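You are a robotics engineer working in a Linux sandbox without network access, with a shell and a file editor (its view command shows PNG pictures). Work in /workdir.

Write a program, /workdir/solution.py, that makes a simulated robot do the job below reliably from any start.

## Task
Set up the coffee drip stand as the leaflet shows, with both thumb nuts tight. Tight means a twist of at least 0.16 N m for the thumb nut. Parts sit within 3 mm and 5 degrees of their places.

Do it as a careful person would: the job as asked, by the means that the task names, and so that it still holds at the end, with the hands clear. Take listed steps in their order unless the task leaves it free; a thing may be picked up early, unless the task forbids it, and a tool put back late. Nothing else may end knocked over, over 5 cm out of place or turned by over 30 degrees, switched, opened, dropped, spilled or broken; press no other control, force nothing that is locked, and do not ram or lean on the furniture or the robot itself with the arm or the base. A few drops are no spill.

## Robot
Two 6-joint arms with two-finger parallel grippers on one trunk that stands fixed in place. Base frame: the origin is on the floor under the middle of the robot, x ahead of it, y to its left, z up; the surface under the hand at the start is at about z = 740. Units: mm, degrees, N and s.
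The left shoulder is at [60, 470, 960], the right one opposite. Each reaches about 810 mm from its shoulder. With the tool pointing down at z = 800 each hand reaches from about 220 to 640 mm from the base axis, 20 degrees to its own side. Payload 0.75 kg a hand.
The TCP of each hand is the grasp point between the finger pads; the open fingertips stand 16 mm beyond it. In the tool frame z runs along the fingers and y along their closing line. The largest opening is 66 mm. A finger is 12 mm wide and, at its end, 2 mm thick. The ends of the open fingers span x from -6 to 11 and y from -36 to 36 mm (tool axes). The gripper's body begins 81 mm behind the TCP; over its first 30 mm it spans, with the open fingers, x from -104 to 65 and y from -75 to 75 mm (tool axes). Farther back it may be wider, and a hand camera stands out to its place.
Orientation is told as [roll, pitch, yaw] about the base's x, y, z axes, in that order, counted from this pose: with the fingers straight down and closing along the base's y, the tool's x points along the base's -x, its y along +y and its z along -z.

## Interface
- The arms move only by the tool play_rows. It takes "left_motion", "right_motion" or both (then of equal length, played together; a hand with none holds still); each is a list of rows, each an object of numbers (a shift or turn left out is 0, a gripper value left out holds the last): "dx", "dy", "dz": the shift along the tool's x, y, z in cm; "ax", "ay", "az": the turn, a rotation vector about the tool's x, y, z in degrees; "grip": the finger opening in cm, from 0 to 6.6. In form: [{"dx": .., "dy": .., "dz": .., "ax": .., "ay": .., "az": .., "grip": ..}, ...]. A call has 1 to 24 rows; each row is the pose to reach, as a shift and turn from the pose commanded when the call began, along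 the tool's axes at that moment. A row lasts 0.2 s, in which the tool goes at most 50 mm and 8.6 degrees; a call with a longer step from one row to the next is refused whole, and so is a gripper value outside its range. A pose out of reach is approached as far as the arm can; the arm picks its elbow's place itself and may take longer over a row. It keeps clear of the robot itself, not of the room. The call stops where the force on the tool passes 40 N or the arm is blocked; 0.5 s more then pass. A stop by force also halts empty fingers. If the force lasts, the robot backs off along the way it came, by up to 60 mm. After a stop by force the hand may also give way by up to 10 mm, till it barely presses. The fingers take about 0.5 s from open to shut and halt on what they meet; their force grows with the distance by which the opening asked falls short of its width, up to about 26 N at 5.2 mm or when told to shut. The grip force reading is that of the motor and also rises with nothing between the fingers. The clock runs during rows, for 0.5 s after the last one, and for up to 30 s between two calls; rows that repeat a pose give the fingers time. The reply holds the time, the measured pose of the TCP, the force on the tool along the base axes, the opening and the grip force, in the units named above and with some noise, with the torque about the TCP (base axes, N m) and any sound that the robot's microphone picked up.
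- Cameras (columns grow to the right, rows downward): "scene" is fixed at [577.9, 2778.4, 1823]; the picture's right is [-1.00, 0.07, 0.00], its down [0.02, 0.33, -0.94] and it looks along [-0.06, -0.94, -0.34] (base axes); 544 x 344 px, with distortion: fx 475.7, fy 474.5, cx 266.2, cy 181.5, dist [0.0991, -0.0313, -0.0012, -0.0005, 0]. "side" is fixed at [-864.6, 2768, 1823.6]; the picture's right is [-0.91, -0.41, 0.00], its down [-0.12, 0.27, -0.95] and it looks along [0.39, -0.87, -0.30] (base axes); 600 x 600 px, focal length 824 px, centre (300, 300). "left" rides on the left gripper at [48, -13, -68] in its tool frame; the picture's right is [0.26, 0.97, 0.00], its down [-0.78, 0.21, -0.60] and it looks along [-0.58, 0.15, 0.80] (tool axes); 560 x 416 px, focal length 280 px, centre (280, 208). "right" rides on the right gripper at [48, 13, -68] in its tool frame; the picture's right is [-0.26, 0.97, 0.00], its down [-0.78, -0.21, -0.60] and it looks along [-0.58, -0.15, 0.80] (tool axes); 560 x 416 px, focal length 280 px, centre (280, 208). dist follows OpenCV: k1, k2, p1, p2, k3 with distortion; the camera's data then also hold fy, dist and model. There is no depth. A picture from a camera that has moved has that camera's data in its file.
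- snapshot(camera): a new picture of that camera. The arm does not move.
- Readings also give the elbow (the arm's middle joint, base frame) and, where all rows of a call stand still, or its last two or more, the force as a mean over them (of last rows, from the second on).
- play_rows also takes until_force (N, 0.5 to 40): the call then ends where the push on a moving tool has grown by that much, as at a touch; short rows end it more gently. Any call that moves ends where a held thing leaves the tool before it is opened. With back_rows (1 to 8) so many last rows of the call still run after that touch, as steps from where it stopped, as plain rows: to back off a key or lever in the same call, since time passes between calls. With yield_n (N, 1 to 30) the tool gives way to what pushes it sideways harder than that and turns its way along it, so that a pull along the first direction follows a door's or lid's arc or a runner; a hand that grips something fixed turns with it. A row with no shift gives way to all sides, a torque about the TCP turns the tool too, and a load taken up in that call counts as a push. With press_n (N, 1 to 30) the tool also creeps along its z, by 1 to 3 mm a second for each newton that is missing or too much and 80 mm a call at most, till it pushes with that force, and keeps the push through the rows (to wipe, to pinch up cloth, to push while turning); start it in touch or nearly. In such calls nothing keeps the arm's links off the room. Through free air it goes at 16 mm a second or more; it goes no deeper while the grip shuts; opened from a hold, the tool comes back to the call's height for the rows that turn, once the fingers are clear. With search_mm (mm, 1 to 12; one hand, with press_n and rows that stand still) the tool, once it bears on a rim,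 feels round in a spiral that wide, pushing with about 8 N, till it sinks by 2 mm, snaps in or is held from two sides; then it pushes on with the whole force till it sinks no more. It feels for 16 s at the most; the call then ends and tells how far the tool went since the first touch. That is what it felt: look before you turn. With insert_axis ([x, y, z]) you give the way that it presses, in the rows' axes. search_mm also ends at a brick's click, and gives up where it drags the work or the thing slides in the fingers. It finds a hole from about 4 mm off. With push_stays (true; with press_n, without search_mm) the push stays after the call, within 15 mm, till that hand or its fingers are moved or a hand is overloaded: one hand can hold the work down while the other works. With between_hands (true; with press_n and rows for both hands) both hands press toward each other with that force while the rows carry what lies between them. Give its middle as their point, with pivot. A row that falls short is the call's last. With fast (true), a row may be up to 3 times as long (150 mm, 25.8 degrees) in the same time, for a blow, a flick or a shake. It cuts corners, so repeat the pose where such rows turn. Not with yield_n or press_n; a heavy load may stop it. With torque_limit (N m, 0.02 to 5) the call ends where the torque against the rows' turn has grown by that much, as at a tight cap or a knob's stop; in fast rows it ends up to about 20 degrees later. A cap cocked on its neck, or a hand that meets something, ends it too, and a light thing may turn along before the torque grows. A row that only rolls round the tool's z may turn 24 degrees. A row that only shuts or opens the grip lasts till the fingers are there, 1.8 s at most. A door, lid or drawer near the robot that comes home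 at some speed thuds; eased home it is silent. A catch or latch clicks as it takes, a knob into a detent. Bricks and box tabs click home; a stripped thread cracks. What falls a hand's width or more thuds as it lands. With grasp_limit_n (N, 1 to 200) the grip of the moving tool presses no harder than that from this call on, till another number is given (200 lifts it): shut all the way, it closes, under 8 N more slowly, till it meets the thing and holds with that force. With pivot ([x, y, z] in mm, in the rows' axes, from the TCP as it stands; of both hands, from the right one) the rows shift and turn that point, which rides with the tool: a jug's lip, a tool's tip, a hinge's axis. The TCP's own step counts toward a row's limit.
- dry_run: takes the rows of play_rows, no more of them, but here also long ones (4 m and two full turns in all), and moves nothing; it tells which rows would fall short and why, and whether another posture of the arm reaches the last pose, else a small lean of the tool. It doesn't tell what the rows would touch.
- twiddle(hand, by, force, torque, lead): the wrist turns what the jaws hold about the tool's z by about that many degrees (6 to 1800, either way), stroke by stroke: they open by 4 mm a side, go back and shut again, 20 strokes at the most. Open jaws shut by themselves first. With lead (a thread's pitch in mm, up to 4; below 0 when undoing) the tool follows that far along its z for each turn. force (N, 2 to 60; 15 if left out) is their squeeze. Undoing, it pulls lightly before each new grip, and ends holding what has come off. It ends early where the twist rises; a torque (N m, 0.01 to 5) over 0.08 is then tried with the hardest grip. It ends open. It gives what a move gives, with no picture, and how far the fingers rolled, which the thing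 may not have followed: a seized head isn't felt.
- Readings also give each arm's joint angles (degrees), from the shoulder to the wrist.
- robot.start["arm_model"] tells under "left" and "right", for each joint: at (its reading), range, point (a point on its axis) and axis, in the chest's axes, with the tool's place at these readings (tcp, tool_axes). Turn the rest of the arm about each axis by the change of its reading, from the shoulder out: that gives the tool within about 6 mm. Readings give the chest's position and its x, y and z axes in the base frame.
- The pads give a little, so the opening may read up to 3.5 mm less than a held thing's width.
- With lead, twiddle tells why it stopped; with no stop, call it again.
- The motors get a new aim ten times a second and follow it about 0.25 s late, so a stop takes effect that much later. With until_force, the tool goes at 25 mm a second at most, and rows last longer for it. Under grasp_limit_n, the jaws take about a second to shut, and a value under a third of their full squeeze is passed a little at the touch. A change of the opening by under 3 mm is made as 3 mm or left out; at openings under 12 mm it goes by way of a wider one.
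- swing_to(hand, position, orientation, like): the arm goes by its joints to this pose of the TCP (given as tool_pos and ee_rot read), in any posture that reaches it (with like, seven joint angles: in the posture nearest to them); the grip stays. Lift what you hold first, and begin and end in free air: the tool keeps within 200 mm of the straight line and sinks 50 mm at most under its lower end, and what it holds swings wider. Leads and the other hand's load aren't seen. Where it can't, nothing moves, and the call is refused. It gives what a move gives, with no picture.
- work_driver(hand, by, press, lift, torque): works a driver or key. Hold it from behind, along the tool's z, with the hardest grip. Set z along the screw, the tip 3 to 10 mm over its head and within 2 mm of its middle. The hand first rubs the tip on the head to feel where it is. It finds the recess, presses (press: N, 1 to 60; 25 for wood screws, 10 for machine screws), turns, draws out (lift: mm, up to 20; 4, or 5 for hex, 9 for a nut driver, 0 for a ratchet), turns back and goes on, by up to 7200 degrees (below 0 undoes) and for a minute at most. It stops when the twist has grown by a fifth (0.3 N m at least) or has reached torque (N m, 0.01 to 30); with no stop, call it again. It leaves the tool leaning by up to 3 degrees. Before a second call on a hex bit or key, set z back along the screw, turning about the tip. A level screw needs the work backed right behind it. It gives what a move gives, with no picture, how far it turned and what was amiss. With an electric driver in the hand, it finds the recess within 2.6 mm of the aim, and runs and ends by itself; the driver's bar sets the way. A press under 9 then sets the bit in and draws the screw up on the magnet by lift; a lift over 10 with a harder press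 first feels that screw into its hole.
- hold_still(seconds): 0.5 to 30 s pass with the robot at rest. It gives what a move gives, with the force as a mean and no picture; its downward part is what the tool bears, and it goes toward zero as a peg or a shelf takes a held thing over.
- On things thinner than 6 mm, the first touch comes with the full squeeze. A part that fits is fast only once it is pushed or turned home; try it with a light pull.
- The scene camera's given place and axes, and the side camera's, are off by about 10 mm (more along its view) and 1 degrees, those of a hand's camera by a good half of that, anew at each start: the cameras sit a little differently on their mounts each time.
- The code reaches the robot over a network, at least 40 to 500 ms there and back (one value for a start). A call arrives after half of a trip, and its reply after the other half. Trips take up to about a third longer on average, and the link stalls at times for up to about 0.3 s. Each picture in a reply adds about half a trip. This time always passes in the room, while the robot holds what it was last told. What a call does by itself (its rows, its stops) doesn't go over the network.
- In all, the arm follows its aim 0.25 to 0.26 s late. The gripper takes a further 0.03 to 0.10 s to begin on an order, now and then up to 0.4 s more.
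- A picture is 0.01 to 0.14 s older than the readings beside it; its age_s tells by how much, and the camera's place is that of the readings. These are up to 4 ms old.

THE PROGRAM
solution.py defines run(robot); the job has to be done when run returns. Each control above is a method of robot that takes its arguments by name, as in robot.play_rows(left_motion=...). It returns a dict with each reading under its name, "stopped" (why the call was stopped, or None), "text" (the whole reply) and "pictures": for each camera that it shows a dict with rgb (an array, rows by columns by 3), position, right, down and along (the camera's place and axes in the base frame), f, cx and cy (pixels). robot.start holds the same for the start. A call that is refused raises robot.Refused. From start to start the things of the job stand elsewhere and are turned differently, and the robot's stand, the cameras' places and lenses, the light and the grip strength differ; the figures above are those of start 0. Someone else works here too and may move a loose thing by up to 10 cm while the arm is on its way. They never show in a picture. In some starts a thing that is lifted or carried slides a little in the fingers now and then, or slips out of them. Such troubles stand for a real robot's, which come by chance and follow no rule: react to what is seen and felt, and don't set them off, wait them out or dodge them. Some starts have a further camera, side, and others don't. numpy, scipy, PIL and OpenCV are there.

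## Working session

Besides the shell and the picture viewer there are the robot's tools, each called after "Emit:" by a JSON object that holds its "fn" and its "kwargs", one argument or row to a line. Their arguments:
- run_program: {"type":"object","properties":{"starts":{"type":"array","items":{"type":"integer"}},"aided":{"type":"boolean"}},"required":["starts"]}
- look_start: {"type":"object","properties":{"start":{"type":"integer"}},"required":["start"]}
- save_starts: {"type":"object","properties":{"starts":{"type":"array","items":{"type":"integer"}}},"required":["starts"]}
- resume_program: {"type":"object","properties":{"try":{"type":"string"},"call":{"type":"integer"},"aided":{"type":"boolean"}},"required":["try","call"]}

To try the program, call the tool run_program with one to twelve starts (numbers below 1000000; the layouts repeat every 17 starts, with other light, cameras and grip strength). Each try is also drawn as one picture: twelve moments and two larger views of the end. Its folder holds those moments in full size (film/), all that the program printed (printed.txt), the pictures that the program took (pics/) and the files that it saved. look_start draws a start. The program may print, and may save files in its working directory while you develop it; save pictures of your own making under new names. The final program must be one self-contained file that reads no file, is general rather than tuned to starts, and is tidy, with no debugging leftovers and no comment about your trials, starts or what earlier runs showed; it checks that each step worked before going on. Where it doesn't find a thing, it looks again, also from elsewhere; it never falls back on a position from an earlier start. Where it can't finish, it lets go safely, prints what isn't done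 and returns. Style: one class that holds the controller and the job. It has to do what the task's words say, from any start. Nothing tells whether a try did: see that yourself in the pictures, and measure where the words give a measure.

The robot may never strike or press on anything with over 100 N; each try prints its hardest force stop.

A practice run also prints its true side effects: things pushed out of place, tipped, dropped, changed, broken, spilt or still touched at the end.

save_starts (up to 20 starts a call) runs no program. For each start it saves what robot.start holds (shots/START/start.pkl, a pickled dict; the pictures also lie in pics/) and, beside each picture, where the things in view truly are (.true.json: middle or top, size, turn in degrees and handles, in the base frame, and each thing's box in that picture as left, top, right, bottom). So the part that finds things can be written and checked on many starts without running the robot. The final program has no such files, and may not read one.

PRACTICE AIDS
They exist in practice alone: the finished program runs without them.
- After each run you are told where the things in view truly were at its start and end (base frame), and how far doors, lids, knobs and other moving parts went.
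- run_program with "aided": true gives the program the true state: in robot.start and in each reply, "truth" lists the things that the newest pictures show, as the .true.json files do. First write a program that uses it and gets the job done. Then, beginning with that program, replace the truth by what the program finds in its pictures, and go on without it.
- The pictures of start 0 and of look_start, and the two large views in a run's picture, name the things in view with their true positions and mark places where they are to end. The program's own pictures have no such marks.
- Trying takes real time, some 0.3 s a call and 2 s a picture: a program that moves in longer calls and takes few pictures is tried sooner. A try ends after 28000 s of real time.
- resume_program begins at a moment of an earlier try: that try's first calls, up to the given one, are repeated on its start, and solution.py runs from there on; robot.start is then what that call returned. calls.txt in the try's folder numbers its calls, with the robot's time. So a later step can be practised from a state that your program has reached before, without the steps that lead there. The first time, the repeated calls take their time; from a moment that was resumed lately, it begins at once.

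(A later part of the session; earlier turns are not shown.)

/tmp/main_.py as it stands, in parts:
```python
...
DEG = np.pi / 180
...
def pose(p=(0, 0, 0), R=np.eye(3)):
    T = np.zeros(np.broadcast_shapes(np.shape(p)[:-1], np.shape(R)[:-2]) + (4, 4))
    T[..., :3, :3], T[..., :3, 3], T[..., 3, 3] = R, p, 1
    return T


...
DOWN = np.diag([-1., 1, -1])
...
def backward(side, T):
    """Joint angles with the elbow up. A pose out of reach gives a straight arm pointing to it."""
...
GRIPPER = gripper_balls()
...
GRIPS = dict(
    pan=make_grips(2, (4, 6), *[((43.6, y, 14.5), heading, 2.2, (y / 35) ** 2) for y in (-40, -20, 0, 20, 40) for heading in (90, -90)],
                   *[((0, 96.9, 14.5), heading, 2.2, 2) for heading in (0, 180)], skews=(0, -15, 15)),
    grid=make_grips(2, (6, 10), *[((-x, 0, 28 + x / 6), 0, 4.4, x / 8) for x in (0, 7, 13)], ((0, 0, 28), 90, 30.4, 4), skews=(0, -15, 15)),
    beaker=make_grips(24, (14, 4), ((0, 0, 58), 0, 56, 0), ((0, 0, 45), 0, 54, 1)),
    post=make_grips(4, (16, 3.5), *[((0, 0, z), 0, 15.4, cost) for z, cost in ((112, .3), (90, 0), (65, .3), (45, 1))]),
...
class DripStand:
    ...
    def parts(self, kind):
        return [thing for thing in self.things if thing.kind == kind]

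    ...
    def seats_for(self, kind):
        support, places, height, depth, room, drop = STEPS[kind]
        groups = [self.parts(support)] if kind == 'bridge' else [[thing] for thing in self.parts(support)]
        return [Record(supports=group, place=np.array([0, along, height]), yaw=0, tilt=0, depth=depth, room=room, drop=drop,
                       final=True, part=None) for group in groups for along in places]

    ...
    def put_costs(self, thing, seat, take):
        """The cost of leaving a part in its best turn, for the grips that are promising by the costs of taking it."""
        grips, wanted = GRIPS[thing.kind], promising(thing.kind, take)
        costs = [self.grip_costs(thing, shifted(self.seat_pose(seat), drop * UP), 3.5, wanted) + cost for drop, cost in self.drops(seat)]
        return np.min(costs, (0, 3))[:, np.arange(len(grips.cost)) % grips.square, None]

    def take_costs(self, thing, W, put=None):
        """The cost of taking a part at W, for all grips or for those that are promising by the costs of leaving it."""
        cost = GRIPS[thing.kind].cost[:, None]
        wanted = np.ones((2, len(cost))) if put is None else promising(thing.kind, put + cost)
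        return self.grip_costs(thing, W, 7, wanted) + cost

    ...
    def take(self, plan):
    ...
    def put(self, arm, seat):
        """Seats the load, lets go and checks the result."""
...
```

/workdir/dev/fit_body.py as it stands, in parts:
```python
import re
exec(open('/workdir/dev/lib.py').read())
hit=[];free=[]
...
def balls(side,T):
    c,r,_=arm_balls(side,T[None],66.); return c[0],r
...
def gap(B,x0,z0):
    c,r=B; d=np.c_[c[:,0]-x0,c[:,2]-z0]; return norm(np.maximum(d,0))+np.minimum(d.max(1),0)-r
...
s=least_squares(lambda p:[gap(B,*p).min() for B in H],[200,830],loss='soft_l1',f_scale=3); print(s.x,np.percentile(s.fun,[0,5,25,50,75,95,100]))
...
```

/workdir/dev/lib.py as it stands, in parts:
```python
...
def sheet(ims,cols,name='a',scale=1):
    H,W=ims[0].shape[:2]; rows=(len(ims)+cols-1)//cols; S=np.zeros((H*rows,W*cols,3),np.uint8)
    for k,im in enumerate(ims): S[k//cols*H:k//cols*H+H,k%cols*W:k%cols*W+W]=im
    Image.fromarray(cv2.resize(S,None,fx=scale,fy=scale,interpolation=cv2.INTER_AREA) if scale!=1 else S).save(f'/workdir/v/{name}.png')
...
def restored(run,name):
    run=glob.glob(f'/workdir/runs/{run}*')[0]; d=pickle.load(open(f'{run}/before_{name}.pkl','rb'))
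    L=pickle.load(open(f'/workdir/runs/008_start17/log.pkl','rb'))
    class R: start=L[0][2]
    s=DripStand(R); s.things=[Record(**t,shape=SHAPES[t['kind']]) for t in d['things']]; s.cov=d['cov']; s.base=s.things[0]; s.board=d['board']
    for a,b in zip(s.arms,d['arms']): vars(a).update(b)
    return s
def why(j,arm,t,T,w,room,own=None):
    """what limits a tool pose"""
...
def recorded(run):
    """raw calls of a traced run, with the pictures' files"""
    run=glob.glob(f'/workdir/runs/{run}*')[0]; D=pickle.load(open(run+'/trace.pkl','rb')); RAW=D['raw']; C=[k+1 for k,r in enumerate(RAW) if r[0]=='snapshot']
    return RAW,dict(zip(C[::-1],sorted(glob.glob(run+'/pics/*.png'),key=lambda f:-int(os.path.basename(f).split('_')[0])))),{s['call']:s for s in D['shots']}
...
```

```bash
cd /workdir && cat >> dev/fit_body.py <<'E'
print()
for side,p,e in [(1,[285.9,302.8,811.5],[-18.8,30.5,176.7]),(1,[292.8,297.5,817.4],[-18.2,31.6,175.3]),(1,[271.7,137.2,805.4],[-3.0,30.6,171.0]),(1,[303.0,-8.7,800.8],[18.6,37.2,-118.5]),(-1,[353.0,-68.5,825.3],[-17.0,-77.2,-6.1]),(-1,[299.6,-189.7,817.2],[-58.8,44.2,72.8]),(-1,[302.6,-82.4,905.0],[-73.8,63.8,82.2]),(-1,[299.8,-60.9,916.1],[-77.8,64.7,81.1]),(1,[294.2,307.9,797.9],[-19.5,21.9,176.9]),(1,[306.8,306.3,773.8],[-17.1,13.8,178.3]),(1,[344.8,104.1,801.7],[3.1,68.5,-145.3]),(1,[369.1,108.3,787.7],[-2.1,70.1,-150.8])]:
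    T=pose(p,Rotation.from_euler('xyz',e,True).as_matrix()@DOWN); B=balls(side,T); g=gap(B,*s.x); k=g.argmin(); print(f'{g[k]:.0f}',k,B[0][k].round(),B[1][k].round())
print('worst hits')
for (side,T,u),B in sorted(zip(hit,H),key=lambda a:-gap(a[1],*s.x).min())[:12]:
    g=gap(B,*s.x); k=g.argmin(); print(side,f'{g[k]:.0f}',k,len(g),B[0][k].round(),B[1][k].round(),u.round(1),(backward(side,T)/DEG).round())
print(np.histogram([side*T[1,3] for side,T,u in hit],np.arange(-100,500,50)))
print(GRIPPER[44:].round())
E
python3 dev/fit_body.py | tail -50
```

```text
-1 4 60 67 [154.   9. 870.] 40.0 [0. 0. 1.] [ 85.  52.  86. -93.  76. 137.]
-1 5 40 67 [180. -96. 841.] 18.0 [0. 0. 1.] [ 78.  42.  82. -27.  81. 139.]
-1 6 60 67 [146. -83. 871.] 40.0 [0. 0. 1.] [ 85.  43. 108. -85.  84. 151.]
1 6 60 67 [159.  -1. 872.] 40.0 [0. 0. 1.] [ 84.  53.  83. -77.  87. 136.]
1 8 44 67 [183. -30. 849.] 22.0 [0. 0. 1.] [ 72.  32. 101. -27.  21.  43.]

8 57 [162. 258. 867.] 34.0
12 57 [167. 257. 871.] 34.0
10 57 [144. 137. 869.] 34.0
3 56 [197. -95. 842.] 34.0
4 61 [178.   8. 867.] 40.0
1 55 [ 189. -156.  831.] 24.0
0 57 [192. -15. 846.] 34.0
2 57 [188.   0. 852.] 34.0
14 57 [181. 261. 870.] 34.0
22 57 [205. 261. 863.] 34.0
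14 61 [190.  10. 873.] 40.0
16 61 [213.  13. 854.] 40.0
worst hits
-1 11 44 67 [ 175. -225.  856.] 22.0 [0.7 0.  0.7] [ 73.  37. 107. -37.  91. 157.]
-1 10 40 67 [ 172. -299.  852.] 18.0 [0. 0. 1.] [ 65.  13. 132. -28.  59. 149.]
1 9 47 67 [195.  80. 827.] 22.0 [0. 0. 1.] [ 76.  49.  82. -33. 110. 154.]
-1 8 61 67 [164. -77. 874.] 40.0 [0.7 0.  0.7] [ 76.  44. 105. -75.  70. 147.]
1 8 44 67 [183. -30. 849.] 22.0 [0. 0. 1.] [ 72.  32. 101. -27.  21.  43.]
1 8 44 67 [ 193. -108.  825.] 22.0 [0. 0. 1.] [ 75.  45.  84. -46.  22.  64.]
1 8 61 67 [163.  47. 873.] 40.0 [0. 0. 1.] [ 77.  48.  97. -64.  93. 148.]
1 7 47 67 [172. 149. 853.] 22.0 [0. 0. 1.] [ 75.  26. 116. -34.  70. 147.]
1 7 41 67 [175.  90. 847.] 18.0 [0. 0. 1.] [ 73.  54.  65. -19. 112. 159.]
1 7 55 67 [174. 260. 854.] 24.0 [0.7 0.  0.7] [ 70.  31. 126. -48.  73. 160.]
1 6 60 67 [159.  -1. 872.] 40.0 [0. 0. 1.] [ 84.  53.  83. -77.  87. 136.]
-1 6 52 67 [ 194. -123.  830.] 24.0 [0.7 0.  0.7] [ 71.  51.  87. -38. 100. 154.]
(array([21, 21, 22, 18, 22, 23,  9,  5,  2,  0,  0]), array([-100,  -50,    0,   50,  100,  150,  200,  250,  300,  350,  400,  450]))
[[   0.  -29.  -56.   22.   14.   -1.]
 [   0.   29.  -56.   22.   14.    1.]
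 [  48.  -13.  -86.   22.   14.    0.]
 [  48.   13.  -86.   22.   14.    0.]
 [ -18.  -52. -104.   24.   14.    0.]
 [ -18.  -18. -104.   24.   14.    0.]
 [ -18.   18. -104.   24.   14.    0.]
 [ -18.   52. -104.   24.   14.    0.]
 [  10.  -52. -104.   24.   14.    0.]
 [  10.  -18. -104.   24.   14.    0.]
 [  10.   18. -104.   24.   14.    0.]
 [  10.   52. -104.   24.   14.    0.]
 [ -76.  -14. -120.   34.   16.    0.]
 [ -76.   14. -120.   34.   16.    0.]
 [ -48.  -14. -132.   34.   16.    0.]
 [ -48.   14. -132.   34.   16.    0.]
 [   0.    0. -150.   40.   18.    0.]
 [   0.    0. -195.   40.   18.    0.]]
```

```bash
cd /workdir && awk '$1>=300 && $1<=432' runs/021_start100/log.txt | cut -c1-200 | grep -v 'settle' | head -120
```

```text
 301   528   rub 0 [-0.8 -0.1 -1.   0.1  0.2 -0.1] F [0.0, 0.3, -1.3] | off [-0.9 -0.1 15.1] tilt 0.3 sd 0.57
 302   529   rub 0 [-0.5  0.5 -1.   0.1 -0.   0. ] F [-0.2, 0.0, -3.1] | off [-0.5  0.6  6.1] tilt 0.1 sd 0.57
 303   531   rub 0 [ 1.1  1.3  2.7  0.4 -0.1  0.1] F [-5.5, -4.1, -2.0] | off [1.1 1.4 1. ] tilt 0.4 sd 0.57
 304   532   grip 65 -> 65.2 f0.1 moved [-0.1 -0.4 -3.4]
 307   535   look r base:0.82 ?brid:0.81 post:0.62 
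 309   536   look l ?brid:0.83 post:0.73 post:0.64 
 309   536   end off [0.6 0.7 0.3] tilt 0.1
 309   536 STATE nut
 309   536 cpu 70 wall 955
 309   536   plan cpu 6.8
 309   536 TAKE nut left  cost 4.6 at [317.  150.8 748.2] tilt 61 grip [ 0.2 -0.7 10.8] rel 30 lean 31 heading 177
 314   556   look l ?nut:0.78 
 315   557   STOP None | t: 557.2 left_tool_pos: [271.7, 137.2, 805.4] left_ee_rot: [-3.0, 30.6, 171.0] left_ft_force: [-0.3, -0.3, 1.4] left_ft_
 316   558 SETBACK RuntimeError('the left arm was stopped: out of reach')
 317   559   grip 52 -> 51.8 f0.0 moved [ 1.2 -0.6  0.8]
 318   560   grip 66 -> 65.2 f0.0 moved [0. 0. 0.]
 318   560   plan cpu 7.2
 318   560 TAKE nut left  cost 5.5 at [317.  150.9 748.2] tilt 61 grip [-0.1  0.3 10.3] rel -22 lean 38 heading -3
 319   568   STOP None | t: 568.0 left_tool_pos: [274.7, 135.0, 808.3] left_ee_rot: [-1.4, 31.6, 173.3] left_ft_force: [0.0, 1.7, 0.8] left_ft_to
 320   569 SETBACK RuntimeError('the left arm was stopped: out of reach')
 321   570   grip 52 -> 51.8 f0.0 moved [-0.  -0.2  0.1]
 322   571   grip 66 -> 65.2 f0.0 moved [0. 0. 0.]
 322   571   plan cpu 8.8
 322   571 TAKE nut left  cost 6.1 at [317.  150.9 748.2] tilt 61 grip [ 0.   0.3 13. ] rel 22 lean 40 heading 170
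 323   580   STOP None | t: 580.3 left_tool_pos: [273.8, 133.4, 811.6] left_ee_rot: [-2.5, 32.5, 171.8] left_ft_force: [-0.3, 4.4, 2.0] left_ft_t
 324   581 SETBACK RuntimeError('the left arm was stopped: out of reach')
 325   582   grip 52 -> 51.8 f0.0 moved [ 0.1 -0.3  0.3]
 326   583   grip 66 -> 65.2 f0.1 moved [0. 0. 0.]
 326   583   plan cpu 5.3
 326   583 TAKE nut left  cost 6.0 at [317.  150.9 748.2] tilt 61 grip [ 0.   1.5 12.4] rel 60 lean 16 heading 170
 329   593   look l ?nut:0.61 
 332   596   look l ?nut:0.78 
 335   600   grip 0 -> 27.0 f31.8 moved [-0.2  0.1 -0. ]
 336   602 PUT nut left [ 508.4 -163.5  914.4] 
 338   603   look l *nut:0.65 | hand nut [-0.5  0.1  0.3  0.1 -1.5  0.1] | off [-192.7  314.8 -153.2] tilt 58.7 sd 5.06
 346   620   FOLLOWED nut 0.31 [  2.4  -3.9   1.  -20.1 -12.    0.1]
 346   620   look l post:0.42 *nut:0.73 | hand nut [ -3.8   0.2   3.6  -0.1 -25.2   0.2] | off [ 1.1 -1.8 12.7] tilt 22.6 sd 1.36
 346   620   vantage 1.36->0.67 cpu 1.0 [ 505.  -248.6 1098.6]
 349   627   look r base:0.71 post:0.27 *nut:0.84 | hand nut [ -3.5   0.1   3.   -0.1 -24.9   0.2] | off [ 0.9 -1.2 12.9] tilt 22.4 sd 0.70
 349   627   vantage 0.70->0.56 cpu 1.0 [ 530.9 -212.4 1003.2]
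 352   632   look r base:0.94 post:0.48 *nut:0.50 | hand nut [ -3.4   0.2   2.9  -0.1 -24.4   0.2] | off [ 0.7 -1.  12.9] tilt 21.8 sd 0.59
 353   633   end off [-2.9  5.2  1.1] tilt 18.4
 353   633 SETBACK RuntimeError('the nut cannot be seated as it is held')
 353   633 PUT nut left [341.4   5.2 748. ] STAGED
 355   635   look l *nut:0.72 | hand nut [ -4.1   0.2   3.1  -0.3 -25.6   0.3] | off [ 165.5 -168.8  167.8] tilt 19.6 sd 1.74
 357   646 DROP nut 20/25 [336.   14.8 843.2] tilt 1
 358   647   grip 38 -> 38.5 f0.1 moved [-0.2 -0.1  0. ]
 360   649   grip 0 -> 0.0 f22.2 moved [-0.6  0.5 -1. ]
 360   649   end off [-5.7  5.8 94.2] tilt 1.1
 360   649 SETBACK RuntimeError('practice drop of the nut')
 360   649   FORGET nut [335.1  15.2 842.2] misfits 0
 361   650   grip 13 -> 13.0 f0.0 moved [ 0.5  0.1 -0.1]
 362   650   grip 66 -> 65.2 f0.1 moved [0. 0. 0.]
 365   655   look l base:0.70 
 365   655   EXAMINE nut [336.2  15.  755.6] tilt 4
 368   660   look l base:0.76 
 371   665   look l base:0.57 
 374   668   look l base:0.55 
 374   668   adopt nut 0.60 [336.2  15.7 763.1] tilt 178
 374   668   SOUGHT nut missing 1->0 cpu 3
 374   668   plan cpu 3.1
 374   668 TAKE nut left  cost 40.6 at [336.2  15.7 763.1] tilt 178 grip [0.9 1.6 5.7] rel 128 lean 52 heading -148
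 375   678   STOP None | t: 678.3 left_tool_pos: [303.0, -8.7, 800.8] left_ee_rot: [18.6, 37.2, -118.5] left_ft_force: [-2.2, 10.8, 2.0] left_ft_
 376   679 SETBACK RuntimeError('the left arm was stopped: out of reach')
 377   680   grip 52 -> 51.8 f0.0 moved [ 0.  -0.1  0.3]
 378   681   grip 66 -> 65.2 f0.0 moved [ 0.   0.  -0.1]
 378   681   plan cpu 3.1
 378   681 TAKE nut right  cost 40.6 at [336.2  15.7 763.1] tilt 178 grip [ 1.7 -0.5  5.4] rel 135 lean 43 heading -73
 384   698   look r base:0.65 ?nut:0.44 
 387   701   look r ?nut:0.55 
 390   705   grip 0 -> 26.6 f31.8 moved [-0.   0.5  0.5]
 391   707 PUT nut right [357.1 -50.6 756.1] TIP 57
 393   708   look r *nut:0.59 | hand nut [ 0.6 -0.3 -0.2 -0.1  2.5 -0.1] | off [-22.5  64.4  18.2] tilt 179.3 sd 2.35
 395   717   STOP None | t: 716.9 left_tool_pos: [307.2, 397.4, 1065.5] left_ee_rot: [0.6, -3.0, -3.2] left_ft_force: [-0.8, 0.0, 0.9] left_ft_to
 396   718   end off [-3.  -3.2 73. ] tilt 56.7
 396   718 SETBACK RuntimeError('the right arm was stopped: out of reach')
 397   718   grip 66 -> 65.9 f0.0 moved [0. 0. 0.]
 397   718 PUT nut right [336.5  -3.7 748. ] STAGED
 399   720   look r base:0.66 *nut:0.58 | hand nut [ 0.9 -0.2 -0.4 -0.3  3.3  0. ] | off [ 17.9 -47.9  80.9] tilt 57.7 sd 1.05
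 399   720   end off [ 17.9 -47.9  80.9] tilt 57.7
 399   720 SETBACK RuntimeError('the nut cannot be seated as it is held')
 400   721   grip 66 -> 65.9 f0.0 moved [0. 0. 0.]
 400   721 PUT nut right [342.3 -19.8 748. ] STAGED
 402   722   look r base:0.64 *nut:0.61 | hand nut [ 1.1 -0.1 -0.7 -0.3  4.   0.1] | off [ 11.8 -32.8  81.2] tilt 58.4 sd 0.98
 402   722   end off [ 11.8 -32.8  81.2] tilt 58.4
 402   722 SETBACK RuntimeError('the nut cannot be seated as it is held')
 403   723   grip 66 -> 65.9 f0.1 moved [0. 0. 0.]
 403   723 PUT nut right [348.   12.7 748. ] STAGED
 405   725   look r base:0.66 *nut:0.61 | hand nut [ 1.2 -0.1 -1.  -0.3  4.5  0.2] | off [  5.8 -64.9  81.5] tilt 58.9 sd 0.97
 405   725   end off [  5.8 -64.9  81.5] tilt 58.9
 405   725 SETBACK RuntimeError('the nut cannot be seated as it is held')
 406   726   grip 66 -> 65.9 f0.1 moved [0. 0. 0.]
 406   726 PUT nut right [336.8   2.8 748. ] STAGED
 408   727   look r base:0.62 *nut:0.62 | hand nut [ 1.4 -0.  -1.3 -0.3  4.9  0.3] | off [ 16.8 -54.5  81.6] tilt 59.2 sd 0.95
 408   727   end off [ 16.8 -54.5  81.6] tilt 59.2
 408   727 SETBACK RuntimeError('the nut cannot be seated as it is held')
 409   728   grip 66 -> 65.9 f0.1 moved [0. 0. 0.]
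 409   728 PUT nut right [352.5   1.4 748. ] STAGED
 411   729   look r base:0.61 *nut:0.64 | hand nut [ 1.5  0.  -1.6 -0.2  5.2  0.4] | off [  1.1 -53.   81.7] tilt 59.6 sd 0.90
 411   729   end off [  1.1 -53.   81.7] tilt 59.6
 411   729 SETBACK RuntimeError('the nut cannot be seated as it is held')
 412   730   grip 66 -> 65.9 f0.1 moved [0. 0. 0.]
 412   730 PUT nut right [346.8   3.2 748. ] STAGED
 414   732   look r base:0.62 *nut:0.65 | hand nut [ 1.6  0.1 -1.9 -0.1  5.6  0.5] | off [  6.6 -54.5  81.9] tilt 59.9 sd 0.89
 414   732   end off [  6.6 -54.5  81.9] tilt 59.9
 414   732 SETBACK RuntimeError('the nut cannot be seated as it is held')
 415   732   grip 66 -> 65.9 f0.1 moved [ 0.1  0.  -0. ]
 415   732 PUT nut right [359.7   3.  748. ] STAGED
 417   734   look r base:0.64 *nut:0.65 | hand nut [ 1.7  0.1 -2.1  0.   5.9  0.6] | off [ -6.6 -54.1  81.9] tilt 60.2 sd 0.86
 417   734   end off [ -6.6 -54.1  81.9] tilt 60.2
 417   734 SETBACK RuntimeError('the nut cannot be seated as it is held')
 418   735   grip 66 -> 65.9 f0.1 moved [0. 0. 0.]
 418   735 PUT nut right [340.7   9.4 748. ] STAGED
 420   736   look r base:0.64 *nut:0.67 | hand nut [ 1.8  0.1 -2.4  0.2  6.2  0.7] | off [ 12.3 -60.3  82. ] tilt 60.6 sd 0.88
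 420   736   end off [ 12.3 -60.3  82. ] tilt 60.6
 420   736 SETBACK RuntimeError('the nut cannot be seated as it is held')
 420   736 FAILED nut the nut cannot be seated as it is held
 421   737   grip 66 -> 65.9 f0.0 moved [ 0.  -0.  -0.1]
 421   737 PUT nut right [339.   0. 748.] STAGED
 423   738   look r base:0.63 *nut:0.69 | hand nut [ 1.9  0.2 -2.5  0.4  6.5  0.8] | off [ 14.  -50.7  82.1] tilt 60.9 sd 0.86
```

```bash
cd /workdir && awk '$1>=385 && $1<=430' runs/021_start87/log.txt | cut -c1-200 | grep -v 'settle' | head -60; echo; awk '$1>=352 && $1<=500' runs/021_start86/log.txt | cut -c1-200 | grep -v 'settle' | head -100
```

```text
 386   833   look l base:0.73 ?post:0.74 
 388   835   look r base:0.61 ?post:0.85 
 388   835   end off [ 0.1 -0.3 -0.2] tilt 0.1
 388   835 STATE bridge
 388   835 cpu 82 wall 1345
 388   835   plan cpu 0.2
 388   835 TAKE bridge right  cost 2.8 at [418.1 -37.6 755.4] tilt 0 grip [  0.  -16.6   3.3] rel 38 lean 38 heading 90
 393   852   look r base:0.69 ?brid:0.72 
 396   857   look r base:0.71 ?brid:0.81 
 399   863   grip 0 -> 57.4 f23.4 moved [0.2 0.4 0.5]
 400   865 PUT bridge right [560.7 -39.1 895.5] 
 402   866   look r base:0.81 *brid:0.64 | hand bridge [-0.7  0.2 -0.5  0.1 -0.2 -0. ] | off [-143.2    1.5 -104.5] tilt 0.5 sd 1.15
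 403   870   STOP stopped in row 8 (right hand): the held thing left the tool; the commanded pose is now the measured one | t: 870.3 left_tool_pos: [295.3, 403.0, 1060.8] left_ee_rot: [-0.4, 0.9, -0.6
 404   872   end off [-63.4 -20.3  47.1] tilt 1.5
 404   872 SETBACK RuntimeError('the right arm was stopped: stopped in row 8 (right hand): the held thing left the tool; the commanded pose is now the measured one')
 405   873   grip 66 -> 65.7 f0.0 moved [ 0.2  0.1 -0. ]
 405   873   FORGET bridge [497.4 -59.5 943.3] misfits 0
 406   874   grip 13 -> 13.0 f0.0 moved [0.2 0.4 0.8]
 409   879   look r base:0.67 
 409   879   EXAMINE bridge [458.9 -45.1 760.5] tilt 13
 412   888   look r base:0.76 
 415   894   look r base:0.78 
 418   900   look r base:0.87 
 418   900   adopt bridge 0.87 [457.9 -44.8 754.3] tilt 12
 418   900   SOUGHT bridge missing 1->0 cpu 5
 418   900   plan cpu 0.4
 418   900   FORGET bridge [457.9 -44.8 754.3] misfits 0
 418   900 SETBACK RuntimeError('no grip takes the bridge to its place')
 419   903   grip 66 -> 65.7 f0.1 moved [ 0.  -0.  -0.1]
 420   904   grip 66 -> 66.0 f0.1 moved [0. 0. 0.]
 423   908   look r base:0.69 
 423   908   EXAMINE bridge [459.1 -44.9 759.5] tilt 12
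 426   916   look r base:0.71 
 429   921   look r base:0.81 

 354   585   look l base:0.60 ?brid:0.82 
 357   589   look l base:0.59 ?brid:0.81 
 360   593   grip 0 -> 57.4 f32.8 moved [ 0.  -0.1  0.1]
 361   595 PUT bridge left [561.6  17.9 895.9] 
 363   596   look l base:0.66 *brid:0.43 | hand bridge [-0.1 -0.3  0.2  0.  -0.1  0.2] | off [-165.8   15.2 -106.2] tilt 0.5 sd 1.01
 364   599   STOP stopped in row 6 (left hand): the held thing left the tool; the commanded pose is now the measured one | t: 599.3 left_tool_pos: [409.3, 70.3, 904.2] left_ee_rot: [-1.1, -39.4, -88.8
 365   600   end off [-150.5   13.    -5.3] tilt 1.6
 365   600 SETBACK RuntimeError('the left arm was stopped: stopped in row 6 (left hand): the held thing left the tool; the commanded pose is now the measured one')
 365   600   FORGET bridge [411.1  30.9 890.7] misfits 0
 366   601   grip 13 -> 12.9 f0.1 moved [ 0.  -0.2  0.5]
 367   602   grip 66 -> 66.1 f0.1 moved [0. 0. 0.]
 370   607   look l base:0.74 
 370   607   EXAMINE bridge [400.3  41.2 759.3] tilt 7
 373   615   look l base:0.79 
 376   619   look l base:0.74 
 379   624   look l base:0.76 
 379   624   adopt bridge 0.67 [400.9  40.9 754.8] tilt 7
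 379   624   SOUGHT bridge missing 1->0 cpu 5
 379   624   plan cpu 0.2
 379   624 TAKE bridge right  cost 9.4 at [400.9  40.9 754.8] tilt 7 grip [  0.  -76.6   3.3] rel 38 lean 37 heading 87
 384   636   look r base:0.65 ?brid:0.71 
 387   640   look r base:0.72 ?brid:0.80 
 391   645   grip 0 -> 57.8 f33.1 moved [0.5 1.1 1. ]
 392   647   STOP stopped in row 7 (right hand): the held thing left the tool; the commanded pose is now the measured one | t: 647.3 left_tool_pos: [298.7, 396.9, 1061.0] left_ee_rot: [-0.8, -0.3, 1.1
 393   648 SETBACK RuntimeError('the right arm was stopped: stopped in row 7 (right hand): the held thing left the tool; the commanded pose is now the measured one')
 394   649   grip 66 -> 65.7 f0.1 moved [0. 0. 0.]
 394   649   FORGET bridge [399.9  41.2 787.9] misfits 0
 395   650   grip 13 -> 12.9 f0.0 moved [-0.4 -0.2 -0.1]
 400   662   look l base:0.76 
 400   662   EXAMINE bridge [400.8  40.5 760.8] tilt 6
 403   666   look l base:0.76 
 406   669   look l base:0.73 
 409   674   look l base:0.78 
 409   674   adopt bridge 0.65 [401.9  39.9 754.8] tilt 7
 409   674   SOUGHT bridge missing 1->0 cpu 2
 409   674   plan cpu 0.3
 409   674 TAKE bridge left  cost 10.0 at [401.9  39.9 754.8] tilt 7 grip [-0.  19.8  5.9] rel -38 lean 40 heading 87
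 413   682   look l base:0.46 ?brid:0.73 
 416   685   look l base:0.55 ?brid:0.74 
 421   693   grip 0 -> 57.4 f33.2 moved [ 0.2 -0.   0.2]
 422   695 PUT bridge left [561.8  18.2 895.8] 
 424   696   look l base:0.46 *brid:0.80 | hand bridge [-0.1  0.3 -0.2  0.1  0.1  0.3] | off [-160.9   21.8 -108.8] tilt 7.0 sd 0.81
 424   696   end off [-160.9   21.8 -108.8] tilt 7.0
 424   696 SETBACK RuntimeError('the bridge cannot be seated as it is held')
 424   696 PUT bridge left [419.8  17.4 756. ] STAGED
 426   697   look l base:0.51 *brid:0.79 | hand bridge [-0.1  0.3 -0.3  0.1  0.1  0.3] | off [-18.6  22.4  30.7] tilt 7.1 sd 2.07
 429   700   look l base:0.62 *brid:0.80 | hand bridge [-0.2  0.3 -0.2  0.1 -0.   0.3] | off [ 0.5 -0.  15.7] tilt 0.4 sd 1.98
 431   703   rub 0 [ 1.1 -1.3  3.  -0.2 -0.5 -0.1] F [3.7, -3.1, -1.0] | off [ 1.2 -1.4  0.6] tilt 0.5 sd 1.98
 432   704   grip 65 -> 66.1 f0.1 moved [-0.5  0.2  0.1]
 433   706   end off [ 0.5 -1.2  0. ] tilt 0.0
 434   707   grip 66 -> 66.1 f0.0 moved [0. 0. 0.]
 434   707   plan cpu 0.2
 434   707 TAKE bridge left  cost 5.9 at [420.   16.4 756. ] tilt 0 grip [ 0.  56.6  3.3] rel 38 lean 38 heading -90
 438   718   look l base:0.69 ?brid:0.78 
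 441   722   look l base:0.61 ?brid:0.79 
 444   726   grip 0 -> 57.4 f32.7 moved [ 0.4 -1.2  1.3]
 445   728 PUT bridge left [561.4  18.3 895.8] 
 447   729   look l base:0.71 post:0.45 *brid:0.45 | hand bridge [-1.9 -0.4 -1.1  0.6 -0.4  1.3] | off [-142.2   -1.6 -108.1] tilt 0.4 sd 0.87
 448   732 DROP bridge 3/14 [420.2  12.8 835.7] tilt 1
 449   733   grip 66 -> 66.1 f0.0 moved [ 0. -0.  0.]
 451   735   grip 0 -> 0.0 f25.5 moved [ 0.3 -0.6  0.7]
 451   735   end off [-140.8   -6.1  -59. ] tilt 1.3
 451   735 SETBACK RuntimeError('practice drop of the bridge')
 451   735   FORGET bridge [420.7  12.2 836.8] misfits 0
 452   736   grip 13 -> 12.9 f0.0 moved [-0.  -0.1  0.1]
 453   737   grip 66 -> 66.1 f0.0 moved [0. 0. 0.]
 456   743   look l base:0.74 
 456   743   EXAMINE bridge [420.5  12.  761.9] tilt 1
 459   748   look l base:0.76 
 462   752   look l base:0.66 
 465   756   look l base:0.75 
 465   756   adopt bridge 0.82 [421.   11.5 755.9] tilt 0
 465   756   SOUGHT bridge missing 1->0 cpu 2
 465   756   plan cpu 0.3
 465   756 TAKE bridge left  cost 6.5 at [421.   11.5 755.9] tilt 0 grip [-0.  -1.1  6.6] rel 45 lean 45 heading -92
 469   765   look l base:0.62 ?brid:0.77 
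 472   768   look l base:0.54 ?brid:0.87 
 474   771   grip 0 -> 57.8 f33.1 moved [-0.  -0.2  0.2]
 475   773 PUT bridge left [561.4  18.4 895.7] 
 477   774   look l *brid:0.56 | hand bridge [-0.  -0.  -0.3 -0.2 -0.2  0.1] | off [-142.3   -5.6 -109.2] tilt 0.4 sd 1.10
 482   783   look l post:0.77 *brid:0.54 | hand bridge [-0.1  0.  -0.2 -0.1 -0.4  0. ] | off [-1.3 -0.3 35.1] tilt 0.5 sd 0.93
 482   783   vantage 0.93->0.54 cpu 0.7 [ 552.8 -142.4 1025.6]
 485   789   look r base:0.88 *brid:0.88 | hand bridge [-0.1  0.  -0.2 -0.1 -0.3  0.1] | off [-1.2 -0.6 38.9] tilt 0.2 sd 0.55
 485   789   vantage 0.55->0.47 cpu 0.7 [ 547.5 -183.5 1062.7]
 490   797   rub 0 [-0.2 -0.1  1.7  0.1 -0.1 -0.4] F [3.4, -1.4, -1.9] | off [-0.2 -0.1 17.7] tilt 0.1 sd 0.55
 491   799   rub 0 [-0.  -0.3  2.5  0.  -0.2 -0.3] F [11.3, -6.5, -0.2] | off [ 0.  -0.3 12.2] tilt 0.2 sd 0.55
 492   800   rub 0 [-0.5  0.2  0.2  0.1  0.1 -0. ] F [3.7, -1.9, -3.0] | off [-0.5  0.3  4.4] tilt 0.1 sd 0.55
 493   802   rub 0 [ 0.2 -0.8  8.1 -0.2 -0.2 -0.1] F [3.8, -1.5, -0.6] | off [ 0.3 -0.8  5.6] tilt 0.3 sd 0.55
 495   809   rub 1.5 [ 0.  -0.3  2.5 -0.6  0.1 -0.1] F [-4.0, 3.0, -1.5] | off [ 0.  -0.5  0.2] tilt 0.6 sd 0.61
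 496   810   grip 66 -> 66.1 f0.0 moved [-0.9 -0.1 -0.5]
 499   813   look l base:0.67 post:0.44 ?brid:0.70 
```

```bash
cd /workdir && cat src/b_shapes.py | sed -n 1,170p; cat dev/t13.py; cat dev/ed.py; cat build.sh
```

```text
# ---------------------------------------------------------------- shapes

GROUND, WOOD, BLACK, STEEL, TEAL, DEEP, BRASS, RED, GREY, BROWN, SHADE, SLOT, SHINY, BORE, SLATE, SOOT = range(16)
# Each stuff's brightness, red over green and green over blue, and then how much these vary.
COLOURS, SHADINGS = np.hsplit(np.array([
    [.84, .05, .12, .14, .02, .04], [.67, .18, .28, .13, .05, .07], [.26, .06, .12, .10, .05, .07],
    [.56, .04, .07, .27, .04, .05], [.44, -.10, .18, .12, .08, .05], [.17, -.70, .03, .08, .30, .05],
    [.60, .24, .70, .22, .07, .30], [.43, .75, .40, .12, .20, .25], [.53, .05, .13, .12, .03, .05],
    [.31, .38, .52, .07, .07, .12], [.35, .25, .45, .10, .05, .12], [.18, .10, .20, .09, .20, .30],
    [.72, .06, .14, .20, .03, .05], [.36, .08, .10, .11, .04, .05], [.37, .05, .09, .10, .05, .07],
    [.18, .12, .21, .09, .07, .14]]), 2)
# The upright faces of a box are darker than its top.
FLANKS = np.array([{WOOD: SHADE, SLATE: SOOT}.get(stuff, stuff) for stuff in range(len(COLOURS))])


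def block(x, y, low, high, stuff=SLATE, at=(0, 0)):
    return [(at[0] - x, at[0] + x, at[1] - y, at[1] + y, low, high, stuff)]


def walls(x, y, thick, low, high, stuff, at=(0, 0)):
    half = thick / 2
    return [b for s in (-1, 1) for b in block(half, y, low, high, stuff, (at[0] + s * (x - half), at[1]))
            + block(x - thick, half, low, high, stuff, (at[0], at[1] + s * (y - half)))]


def make_shape(blocks=(), lathes=(), holes=()):
    """A body made of boxes and of profiles (radius, height, stuff) turned about upright axes."""
    blocks = np.array(blocks, float).reshape(-1, 7)
    cones = np.array([(x, y, *a[:2], *b) for x, y, line in lathes for a, b in zip(line, line[1:])], float).reshape(-1, 7)
    points, tangents = [], []
    for box in blocks:
        for k in range(3):
            i, j = (k + 1) % 3, (k + 2) % 3
            count = int((box[2 * k + 1] - box[2 * k]) / 3)
            for u in box[2 * i:2 * i + 2]:
                for v in box[2 * j:2 * j + 2]:
                    edge = np.empty((count, 3))
                    edge[:, k] = np.linspace(*box[2 * k:2 * k + 2], 2 * count + 1)[1::2]
                    edge[:, i], edge[:, j] = u, v
                    points.append(edge)
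                    tangents.append(np.tile(np.eye(3)[k], (count, 1)))
    for x, y, line in lathes:
        for r, z, *_ in line:
            if r > 0:
                ring = turn(Z, np.linspace(0, 2 * np.pi, int(max(16, 2.5 * r)), endpoint=False))
                points.append([x, y, z] + r * ring[..., X])
                tangents.append(ring[..., Y])
    points = np.concatenate(points)
    low, high = points.min(0), points.max(0)
    middle = (low + high) / 2
    sway = np.array([1, 1, len(blocks) > 0]) / norm(np.cross(np.eye(3)[:, None], points - middle)).max(1)
    return Record(blocks=blocks, lathes=lathes, cones=cones, holes=holes, points=points, tangents=np.concatenate(tangents),
                  low=low, high=high, middle=middle, radius=norm(points - middle).max() + 1, sway=sway)


def turned(*line):
    return make_shape(lathes=[(0, 0, line)])


CUP_Y, POST_Y = 52.1, 130.2
BRIDGE_HOLES = [(0, 0, 6)] + [(0, s * y, r) for s in (-1, 1) for y, r in ((CUP_Y, 20.6), (POST_Y, 3.7))]
SHAPES = dict(
    base=make_shape(block(59.2, 149.2, 0, 18, WOOD) + walls(49.5, 102.7, 3.45, 18, 23, SLATE)
                    + walls(12.9, 12.9, 4.3, 18, 41.2, SLATE, (0, -POST_Y)) + walls(12.9, 12.9, 4.3, 18, 41.2, SLATE, (0, POST_Y))),
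    pan=make_shape(block(42.3, 95.5, 0, 4) + walls(44.9, 98.1, 2.6, 0, 17.6, SLATE)),
    grid=make_shape(block(40.7, 93.8, 12.8, 14.2, STEEL) + block(15.3, 2.4, 14.2, 35.6, GREY)
                    + [b for k in range(1, 8) for x in (-19, 19) for y in (-12 * k, 12 * k)
                       for b in block(14.6, 1.8, 14.2, 14.25, SLOT, (x, y))]
                    + [b for x in (-35.2, 35.2) for y in (-87.5, 87.5) for b in block(1.5, 1.5, 0, 12.8, STEEL, (x, y))],
                    [(0, y, [(28.8, 14.2), (28.8, 17, SHINY), (26.2, 17, SHINY), (26.2, 14.2, SHINY)]) for y in (-CUP_Y, CUP_Y)]),
    beaker=turned((0, 0), (23.1, 0, TEAL), (28.8, 75, TEAL), (26, 75, TEAL), (20, 4, DEEP), (0, 4, DEEP)),
    post=make_shape(block(7.6, 7.6, 0, 130), [(0, 0, [(2.9, 130), (2.9, 153.7, STEEL), (0, 153.7, STEEL)])]),
    holder=make_shape(walls(13.4, 13.4, 4.6, 0, 19.6, GREY)),
    bridge=make_shape(block(29, 148.2, .2, 11.8, WOOD), holes=BRIDGE_HOLES,
                      lathes=[(x, y, [(r, .2), (r, 11.8, SHADE if r > 10 else SLOT)]) for x, y, r in BRIDGE_HOLES]),
    nut=turned((3.35, 0), (7.3, 0, BRASS), (7.3, 5.8, BRASS), (13.65, 5.8, BRASS), (13.65, 14.9, BRASS), (3.35, 14.9, BRASS), (3.35, 0, SLOT)),
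    cup=turned((0, 0), (18.8, 0, SHINY), (18.8, 15.9, SHINY), (28, 15.9, SHINY), (28, 57.9, SHINY), (26, 57.9, STEEL),
               (26, 18.5, BORE), (0, 18.5, STEEL)),
    disc=turned((0, 0), (24, 0, STEEL), (24, 2.2, STEEL), (3, 2.2, STEEL), (3, 22.7, STEEL), (6.9, 22.7, RED),
                (6.9, 37.5, RED), (0, 37.5, RED)),
    lid=turned((0, 0), (24, 0, BLACK), (24, 6, BLACK), (29.1, 6, BLACK), (29.1, 7.4, BLACK), (22.2, 11.3, BLACK),
               (9, 11.3, BLACK), (9, 24, WOOD), (7.4, 25.7, WOOD), (0, 25.7, WOOD)),
    brush=turned((0, 0), (5, 0, BRASS), (5, 30.8, BRASS), (8.9, 30.8, BROWN), (8.9, 74.5, BROWN), (6.1, 77.9, BROWN), (0, 77.9, BROWN)),
    stand=turned((11.9, 0), (11.9, 21, GREY), (6.2, 21, GREY), (6.2, 0, GREY)))
# What some parts stand in at the start, and the shapes of both together.
HOLDERS = dict(post='holder', brush='stand')
IN_HOLDER = {kind: make_shape([*SHAPES[kind].blocks, *SHAPES[holder].blocks], [*SHAPES[kind].lathes, *SHAPES[holder].lathes])
             for kind, holder in HOLDERS.items()}


def outline(shape, eye):
    """Points and tangents of all edges, with the silhouettes of the turned parts as seen from eye."""
    points, tangents = [shape.points], [shape.tangents]
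    for x, y, r0, z0, r1, z1, _ in shape.cones:
        count = int(abs(z1 - z0) / 2)
        if count:
            radius = r0 + (r1 - r0) * (eye[Z] - z0) / (z1 - z0)
            half = np.arccos(np.clip(radius / (np.hypot(eye[X] - x, eye[Y] - y) + 1e-9), -1, 1))
            for out in turn(Z, np.arctan2(eye[Y] - y, eye[X] - x) + np.array([-half, half]))[..., X]:
                a, b = [x, y, z0] + r0 * out, [x, y, z1] + r1 * out
                points.append(np.linspace(a, b, 2 * count + 1)[1::2])
                tangents.append(np.tile(unit(b - a), (count, 1)))
    return np.concatenate(points), np.concatenate(tangents)


def cast(shape, eye, rays):
    """How far each ray goes before it meets the shape, and the stuff that it meets."""
    ranges, stuffs, tops = [], [], shape.blocks[:, 6].astype(int)
    dx, dy, dz = rays.T[:, :, None]
    with np.errstate(all='ignore'):
        near, far = -np.inf, np.inf
        for k, d in enumerate((dx, dy, dz)):
            a, b = (shape.blocks[:, 2 * k] - eye[k]) / d, (shape.blocks[:, 2 * k + 1] - eye[k]) / d
            near, far = np.maximum(near, np.minimum(a, b)), np.minimum(far, np.maximum(a, b))
        hit = (near < far) & (near > 0)
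        for x, y, r in shape.holes:
            hit &= np.hypot(eye[X] + near * dx - x, eye[Y] + near * dy - y) > r
        ranges.append(np.where(hit, near, np.inf))
        stuffs.append(np.where(near == b, tops, FLANKS[tops]))
        x, y, r0, z0, r1, z1, stuff = shape.cones.T
        flat, x, y = z0 == z1, eye[X] - x, eye[Y] - y
        slope = (r1 - r0) / np.where(flat, 1, z1 - z0)
        r = r0 + slope * (eye[Z] - z0)
        a, b = dx * dx + dy * dy - (slope * dz) ** 2, x * dx + y * dy - r * slope * dz
        root = np.sqrt(b * b - a * (x * x + y * y - r * r))
        for sign in (-1, 1):
            t = np.where(flat, (z0 - eye[Z]) / dz, (sign * root - b) / a)
            z, out = eye[Z] + t * dz, np.hypot(x + t * dx, y + t * dy)
            hit = np.where(flat, (out - r0) * (out - r1) <= 0, (z - z0) * (z - z1) <= 0) & (t > 0)
            ranges.append(np.where(hit, t, np.inf))
            stuffs.append(np.broadcast_to(stuff.astype(int), hit.shape))
    ranges = np.concatenate(ranges, 1)
    return ranges.min(1), np.concatenate(stuffs, 1)[np.arange(len(rays)), ranges.argmin(1)]


def trace(bodies, eye, rays):
    """Range, stuff and number of the body that each ray meets first. bodies are pairs of shape and pose."""
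    far, stuff, who = np.full(len(rays), np.inf), np.full(len(rays), GROUND), np.full(len(rays), -1)
    for k, (shape, T) in enumerate(bodies):
        middle = carry(T, shape.middle) - eye
        i = np.flatnonzero(middle @ middle - (rays @ middle) ** 2 < shape.radius ** 2)
        if len(i):
            t, met = cast(shape, carry(inv(T), eye), rays[i] @ T[:3, :3])
            first = t < far[i]
            far[i[first]], stuff[i[first]], who[i[first]] = t[first], met[first], k
    return far, stuff, who


def distance(shape, points):
    """Distance of points in the shape's own frame from it; below zero inside its boxes."""
    gap = np.full(len(points), np.inf)
    for box in shape.blocks[shape.blocks[:, 6] != SLOT]:
        out = np.maximum(box[0:6:2] - points, points - box[1:6:2])
        gap = np.minimum(gap, norm(np.maximum(out, 0)) + np.minimum(out.max(1), 0))
    for x, y, r0, z0, r1, z1, _ in shape.cones:
        r, z = np.hypot(points[:, X] - x, points[:, Y] - y) - r0, points[:, Z] - z0
        along = np.clip((r * (r1 - r0) + z * (z1 - z0)) / ((r1 - r0) ** 2 + (z1 - z0) ** 2), 0, 1)
        gap = np.minimum(gap, np.hypot(r - along * (r1 - r0), z - along * (z1 - z0)))
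    return gap


"""t13.py kinds : plans for fallen parts"""
exec(open('/workdir/dev/t6.py').read().split("if __name__")[0])
def staged(s,kind):
    j=fake(s)
    for k in STEPS:
        seats=j.seats_for(k)
        if k==kind: return j,seats
        for t,x in zip(j.parts(k),seats): t.pose=j.seat_pose(x); t.placed=True
def fallen(j,t,tilt,rng):
    t.pose=shifted(t.pose,-1000*UP)
    while True:
        p=carry(j.board,np.r_[rng.uniform([-170,-330],[110,330]),0]); T=guesses(t.shape,t.shape.middle[Z],tilt,p,rng.uniform(0,6.28),BOARD_Z)[0]
        P=carry(T,t.shape.points); P[:,Z]=np.maximum(P[:,Z],BOARD_Z+6)
        if gaps(j.obstacles(t),P,10).min()>3 and not behind_stand(inv(j.board)@T): t.pose=T; return
for kind in sys.argv[1:]:
    rng=np.random.default_rng(1)
    for tilt in RESTS[kind]:
        out=[]; t0=time.time()
        for s in (0,1,2,5,7,8,11,6):
            j,seats=staged(s,kind); P=j.parts(kind)
            if len(P)>1: P[1].pose=j.seat_pose(seats[1]); P[1].placed=True
            fallen(j,P[0],tilt,rng); p=j.plan(kind,seats[:1])
            out.append(f"{p.cost:.0f}/{180-tilt_of(p.grip)/DEG:.0f}"+('' if p.seat.final else f'>{p.seat.tilt/DEG:.0f}')+('' if p.thing is P[0] else p.thing.kind) if np.isfinite(p.cost) else f'INF{np.int32(P[0].pose[:2,3]-j.board[:2,3])}')
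        print(kind,tilt,f'{time.time()-t0:.0f}s',*out,flush=True)
import glob
def sub(old,new,count=1):
    hits=[f for f in glob.glob('/workdir/src/*.py') if old in open(f).read()]
    assert len(hits)==1,(len(hits),old[:80])
    s=open(hits[0]).read(); assert count==0 or s.count(old)==count,(s.count(old),old[:80]); open(hits[0],'w').write(s.replace(old,new))
def redef(name,new):
    """replace a function or method by name"""
    import re
    for f in glob.glob('/workdir/src/*.py'):
        s=open(f).read(); m=re.search(r'^( *)def '+name+r'\(',s,re.M)
        if m:
            ind=len(m.group(1)); e=re.compile(r'\n\n*(?= {0,%d}\S)'%ind).search(s,m.end()); end=e.start() if e else len(s.rstrip('\n'))
            open(f,'w').write(s[:m.start()]+new.strip('\n')+s[end:] if new else s[:m.start()]+s[end:].lstrip('\n')); return
    raise KeyError(name)
#!/bin/bash
# usage: build.sh [hook files...]
cd /workdir; cat src/[a-y]_*.py > solution.py
if [ $# -eq 0 ]; then cat src/z_run.py >> solution.py; else for f in "$@"; do cat $f >> solution.py; done; fi
python3 -c "import ast;ast.parse(open('/workdir/solution.py').read())" && wc -l solution.py
```

```bash
cd /workdir && for d in runs/01[6-9]* runs/021*; do awk -v d=$(basename $d) '/TAKE/{t=$0} /STROKE/{t="stroke"} /SETBACK.*(left the tool|slipped)/{print d, $1, substr(t,12,110)}' $d/log.txt; done; for d in runs/01[6-9]* runs/021*; do grep -c TAKE $d/log.txt; done | paste -sd' '; grep -h 'FOLLOWED' runs/01[89]*/log.txt runs/021*/log.txt | awk '{print $4}' | sort | uniq -c
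```

```text
017_start39 140 TAKE grid right cost 4.4 at [ 640.9 -378.3  744.3] tilt 3 grip [ 0.   2.  24.5] lean 20 heading 4
019_start51 693 TAKE cup right  cost 0.1 at [ 434.1 -285.1  747.9] tilt 0 grip [ 1.8  1.8 36.4] lean 15 heading -45
019_start57 703 
019_start57 766 
019_start59 102 TAKE grid right  cost 0.4 at [ 590.1 -322.9  748.8] tilt 0 grip [ 2.   0.  24.5] lean 23 heading 0
019_start59 124 TAKE grid right  cost 0.3 at [ 589.4 -322.9  748.9] tilt 0 grip [ 2.   0.  24.5] lean 22 heading -0
019_start60 62 TAKE pan left SKEW cost 5.4 at [625.4 337.2 747.6] tilt 0 grip [-43.7  -0.4  14.7] lean 22 heading -61
021_start86 365 TAKE bridge left  cost 5.2 at [393.7  33.2 755.8] tilt 0 grip [ 0.  36.6  3.3] rel 38 lean 38 heading -90
021_start86 393 TAKE bridge right  cost 9.4 at [400.9  40.9 754.8] tilt 7 grip [  0.  -76.6   3.3] rel 38 lean 37 heading 87
021_start87 404 TAKE bridge right  cost 2.8 at [418.1 -37.6 755.4] tilt 0 grip [  0.  -16.6   3.3] rel 38 lean 38 heading 90
021_start97 94 TAKE pan left  cost 2.0 at [693.9 318.3 748.8] tilt 0 grip [ 43.6 -20.6  16.5] rel 30 lean 30 heading 22
021_start97 772 
1 11 9 25 25 0 20 22 18 32 22 3 23 21 19 15 16 19 22 20 22 28 10 23 32 20 21 19 25 20
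      4 beaker
      1 bridge
     15 cup
     13 disc
      1 grid
      1 lid
      7 nut
     20 pan
     30 post
```

```bash
cd /workdir && cat > /tmp/a.py <<'E'
exec(open('/workdir/dev/lib.py').read())
j=restored('021_start87','bridge'); RAW,PIC,S=recorded('021_start87')
c=max(k for k in S if any(t[0]=='bridge' for t in S[k]['things']))
print(c,[ (t[0]) for t in S[c]['things']][-3:])
T=[t[1] for t in S[c]['things'] if t[0]=='bridge'][0]; print(T, j.board[:3,3])
t=j.parts('bridge')[0]; t.pose=T
g=GRIPS['bridge']; take=j.take_costs(t,T); print('take',take.min(),np.isfinite(take).sum())
seat=j.seats_for('bridge')[0]; put=j.put_costs(t,seat,np.zeros_like(take)); print('put',put.min(),(take+put).min())
for k in np.argsort(g.cost)[:6]:
    for s in range(2):
        for arm in j.arms: print(k,s,arm.name,why(j,arm,t,T@g.spins[s]@g.pose[k],g.width[k],7,T))
print([x for x in S[c]['truth'] if 'bridge' in x['name']])
E
python3 /tmp/a.py
```

```text
402 ['nut', 'beaker', 'post']
[[  1.    -0.02   0.   417.48]
 [  0.02   1.    -0.01 -37.54]
 [ -0.     0.01   1.   791.09]
 [  0.     0.     0.     1.  ]] [561.08 -37.6  748.  ]
take 2.9582283945787943e-31 569
put 2.9582283945787943e-31 2.131753394792553
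176 0 left base#62:25.0 q=[ 54  74  11   0  95 144] q1=75@0 q2=11@0 q1=72@1 q2=11@1 q1=70@2 q2=11@2
176 0 right base#62:25.0 q=[ 50  52  54   1  71 -38] 
176 1 left base#62:25.0 q=[ 54  74  11   0  95 -35] q1=75@0 q2=11@0 q1=72@1 q2=11@1 q1=70@2 q2=11@2
176 1 right base#62:25.0 q=[ 50  52  55   1  70 141] 
175 0 left base#62:25.0 q=[ 52  67  26   5  81 142] 
175 0 right base#62:25.0 q=[ 52  58  42  -2  83 -35] 
175 1 left base#62:25.0 q=[ 55  75  11  -3 101 -34] q1=75@0 q2=11@0 q1=72@1 q2=11@1 q1=71@2 q2=11@2
175 1 right base#62:25.0 q=[ 48  47  64   7  60 137] 
177 0 left base#62:25.0 q=[ 55  75  11  -3 101 145] q1=75@0 q2=11@0 q1=72@1 q2=11@1 q1=71@2 q2=11@2
177 0 right base#62:25.0 q=[ 48  48  64   7  61 -42] 
177 1 left base#62:25.0 q=[ 52  68  24   4  82 -37] q2=18@1
177 1 right base#62:25.0 q=[ 51  58  44  -2  82 144] 
174 0 left base#62:25.0 q=[ 51  58  45  10  66 138] 
174 0 right base#62:25.0 q=[ 53  69  21  -7  99 -35] q1=70@0 q1=72@1 q2=11@1 q1=71@2 q2=11@2
174 1 left base#62:25.0 q=[ 56  75  11  -7 107 -34] q1=76@0 q2=11@0 q1=73@1 q2=11@1 q1=72@2 q2=11@2
174 1 right base#62:25.0 q=[ 46  44  72  15  51 130] 
178 0 left base#62:25.0 q=[ 56  75  11  -7 107 145] q1=76@0 q2=11@0 q1=73@1 q2=11@1 q1=72@2 q2=11@2
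178 0 right base#62:25.0 q=[ 46  44  71  14  52 -49] 
178 1 left base#62:25.0 q=[ 51  58  44  10  66 -41] 
178 1 right base#62:25.0 q=[ 53  68  25  -7  97 144] q2=19@1 q1=71@2 q2=11@2
173 0 left base#62:25.0 q=[ 49  53  56  17  55 131] 
173 0 right base#62:25.0 q=[ 55  76  11 -12 109 -36] q1=76@0 q2=11@0 q1=73@1 q2=11@1 q1=72@2 q2=11@2
173 1 left base#62:25.0 q=[ 58  76  11 -11 112 -34] q1=77@0 q2=11@0 q1=74@1 q2=11@1 q1=73@2 q2=11@2
173 1 right base#62:25.0 q=[ 44  42  79  25  44 121] 
[{'name': 'stand bridge', 'centre': [417.0, -35.0, 797.0], 'size': [296.0, 58.0, 12.0], 'yaw': -89.0, 'tilt': 0, 'foot_top_z': [791.0, 804.0]}]
```

```bash
cd /workdir && cat > /tmp/a.py <<'E'
exec(open('/workdir/dev/lib.py').read())
j=restored('021_start87','bridge'); RAW,PIC,S=recorded('021_start87')
print([x for x in S[418]['truth'] if 'bridge' in x['name'] or 'beaker' in x['name'] or 'base' in x['name']])
sheet([np.array(Image.open(PIC[c]).convert('RGB')) for c in (409,412,415,418)],2)
E
python3 /tmp/a.py
```

```text
[{'name': 'stand bridge', 'centre': [459.0, -42.0, 761.0], 'size': [296.0, 58.0, 12.0], 'yaw': -89.0, 'tilt': 12, 'foot_top_z': [748.0, 773.0]}, {'name': 'coffee beaker', 'centre': [560.0, -85.0, 821.0], 'size': [58.0, 58.0, 75.0], 'yaw': 161.0, 'tilt': 0, 'foot_top_z': [784.0, 859.0]}, {'name': 'coffee beaker', 'centre': [561.0, 18.0, 821.0], 'size': [58.0, 58.0, 75.0], 'yaw': -3.0, 'tilt': 0, 'foot_top_z': [784.0, 859.0]}]
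```

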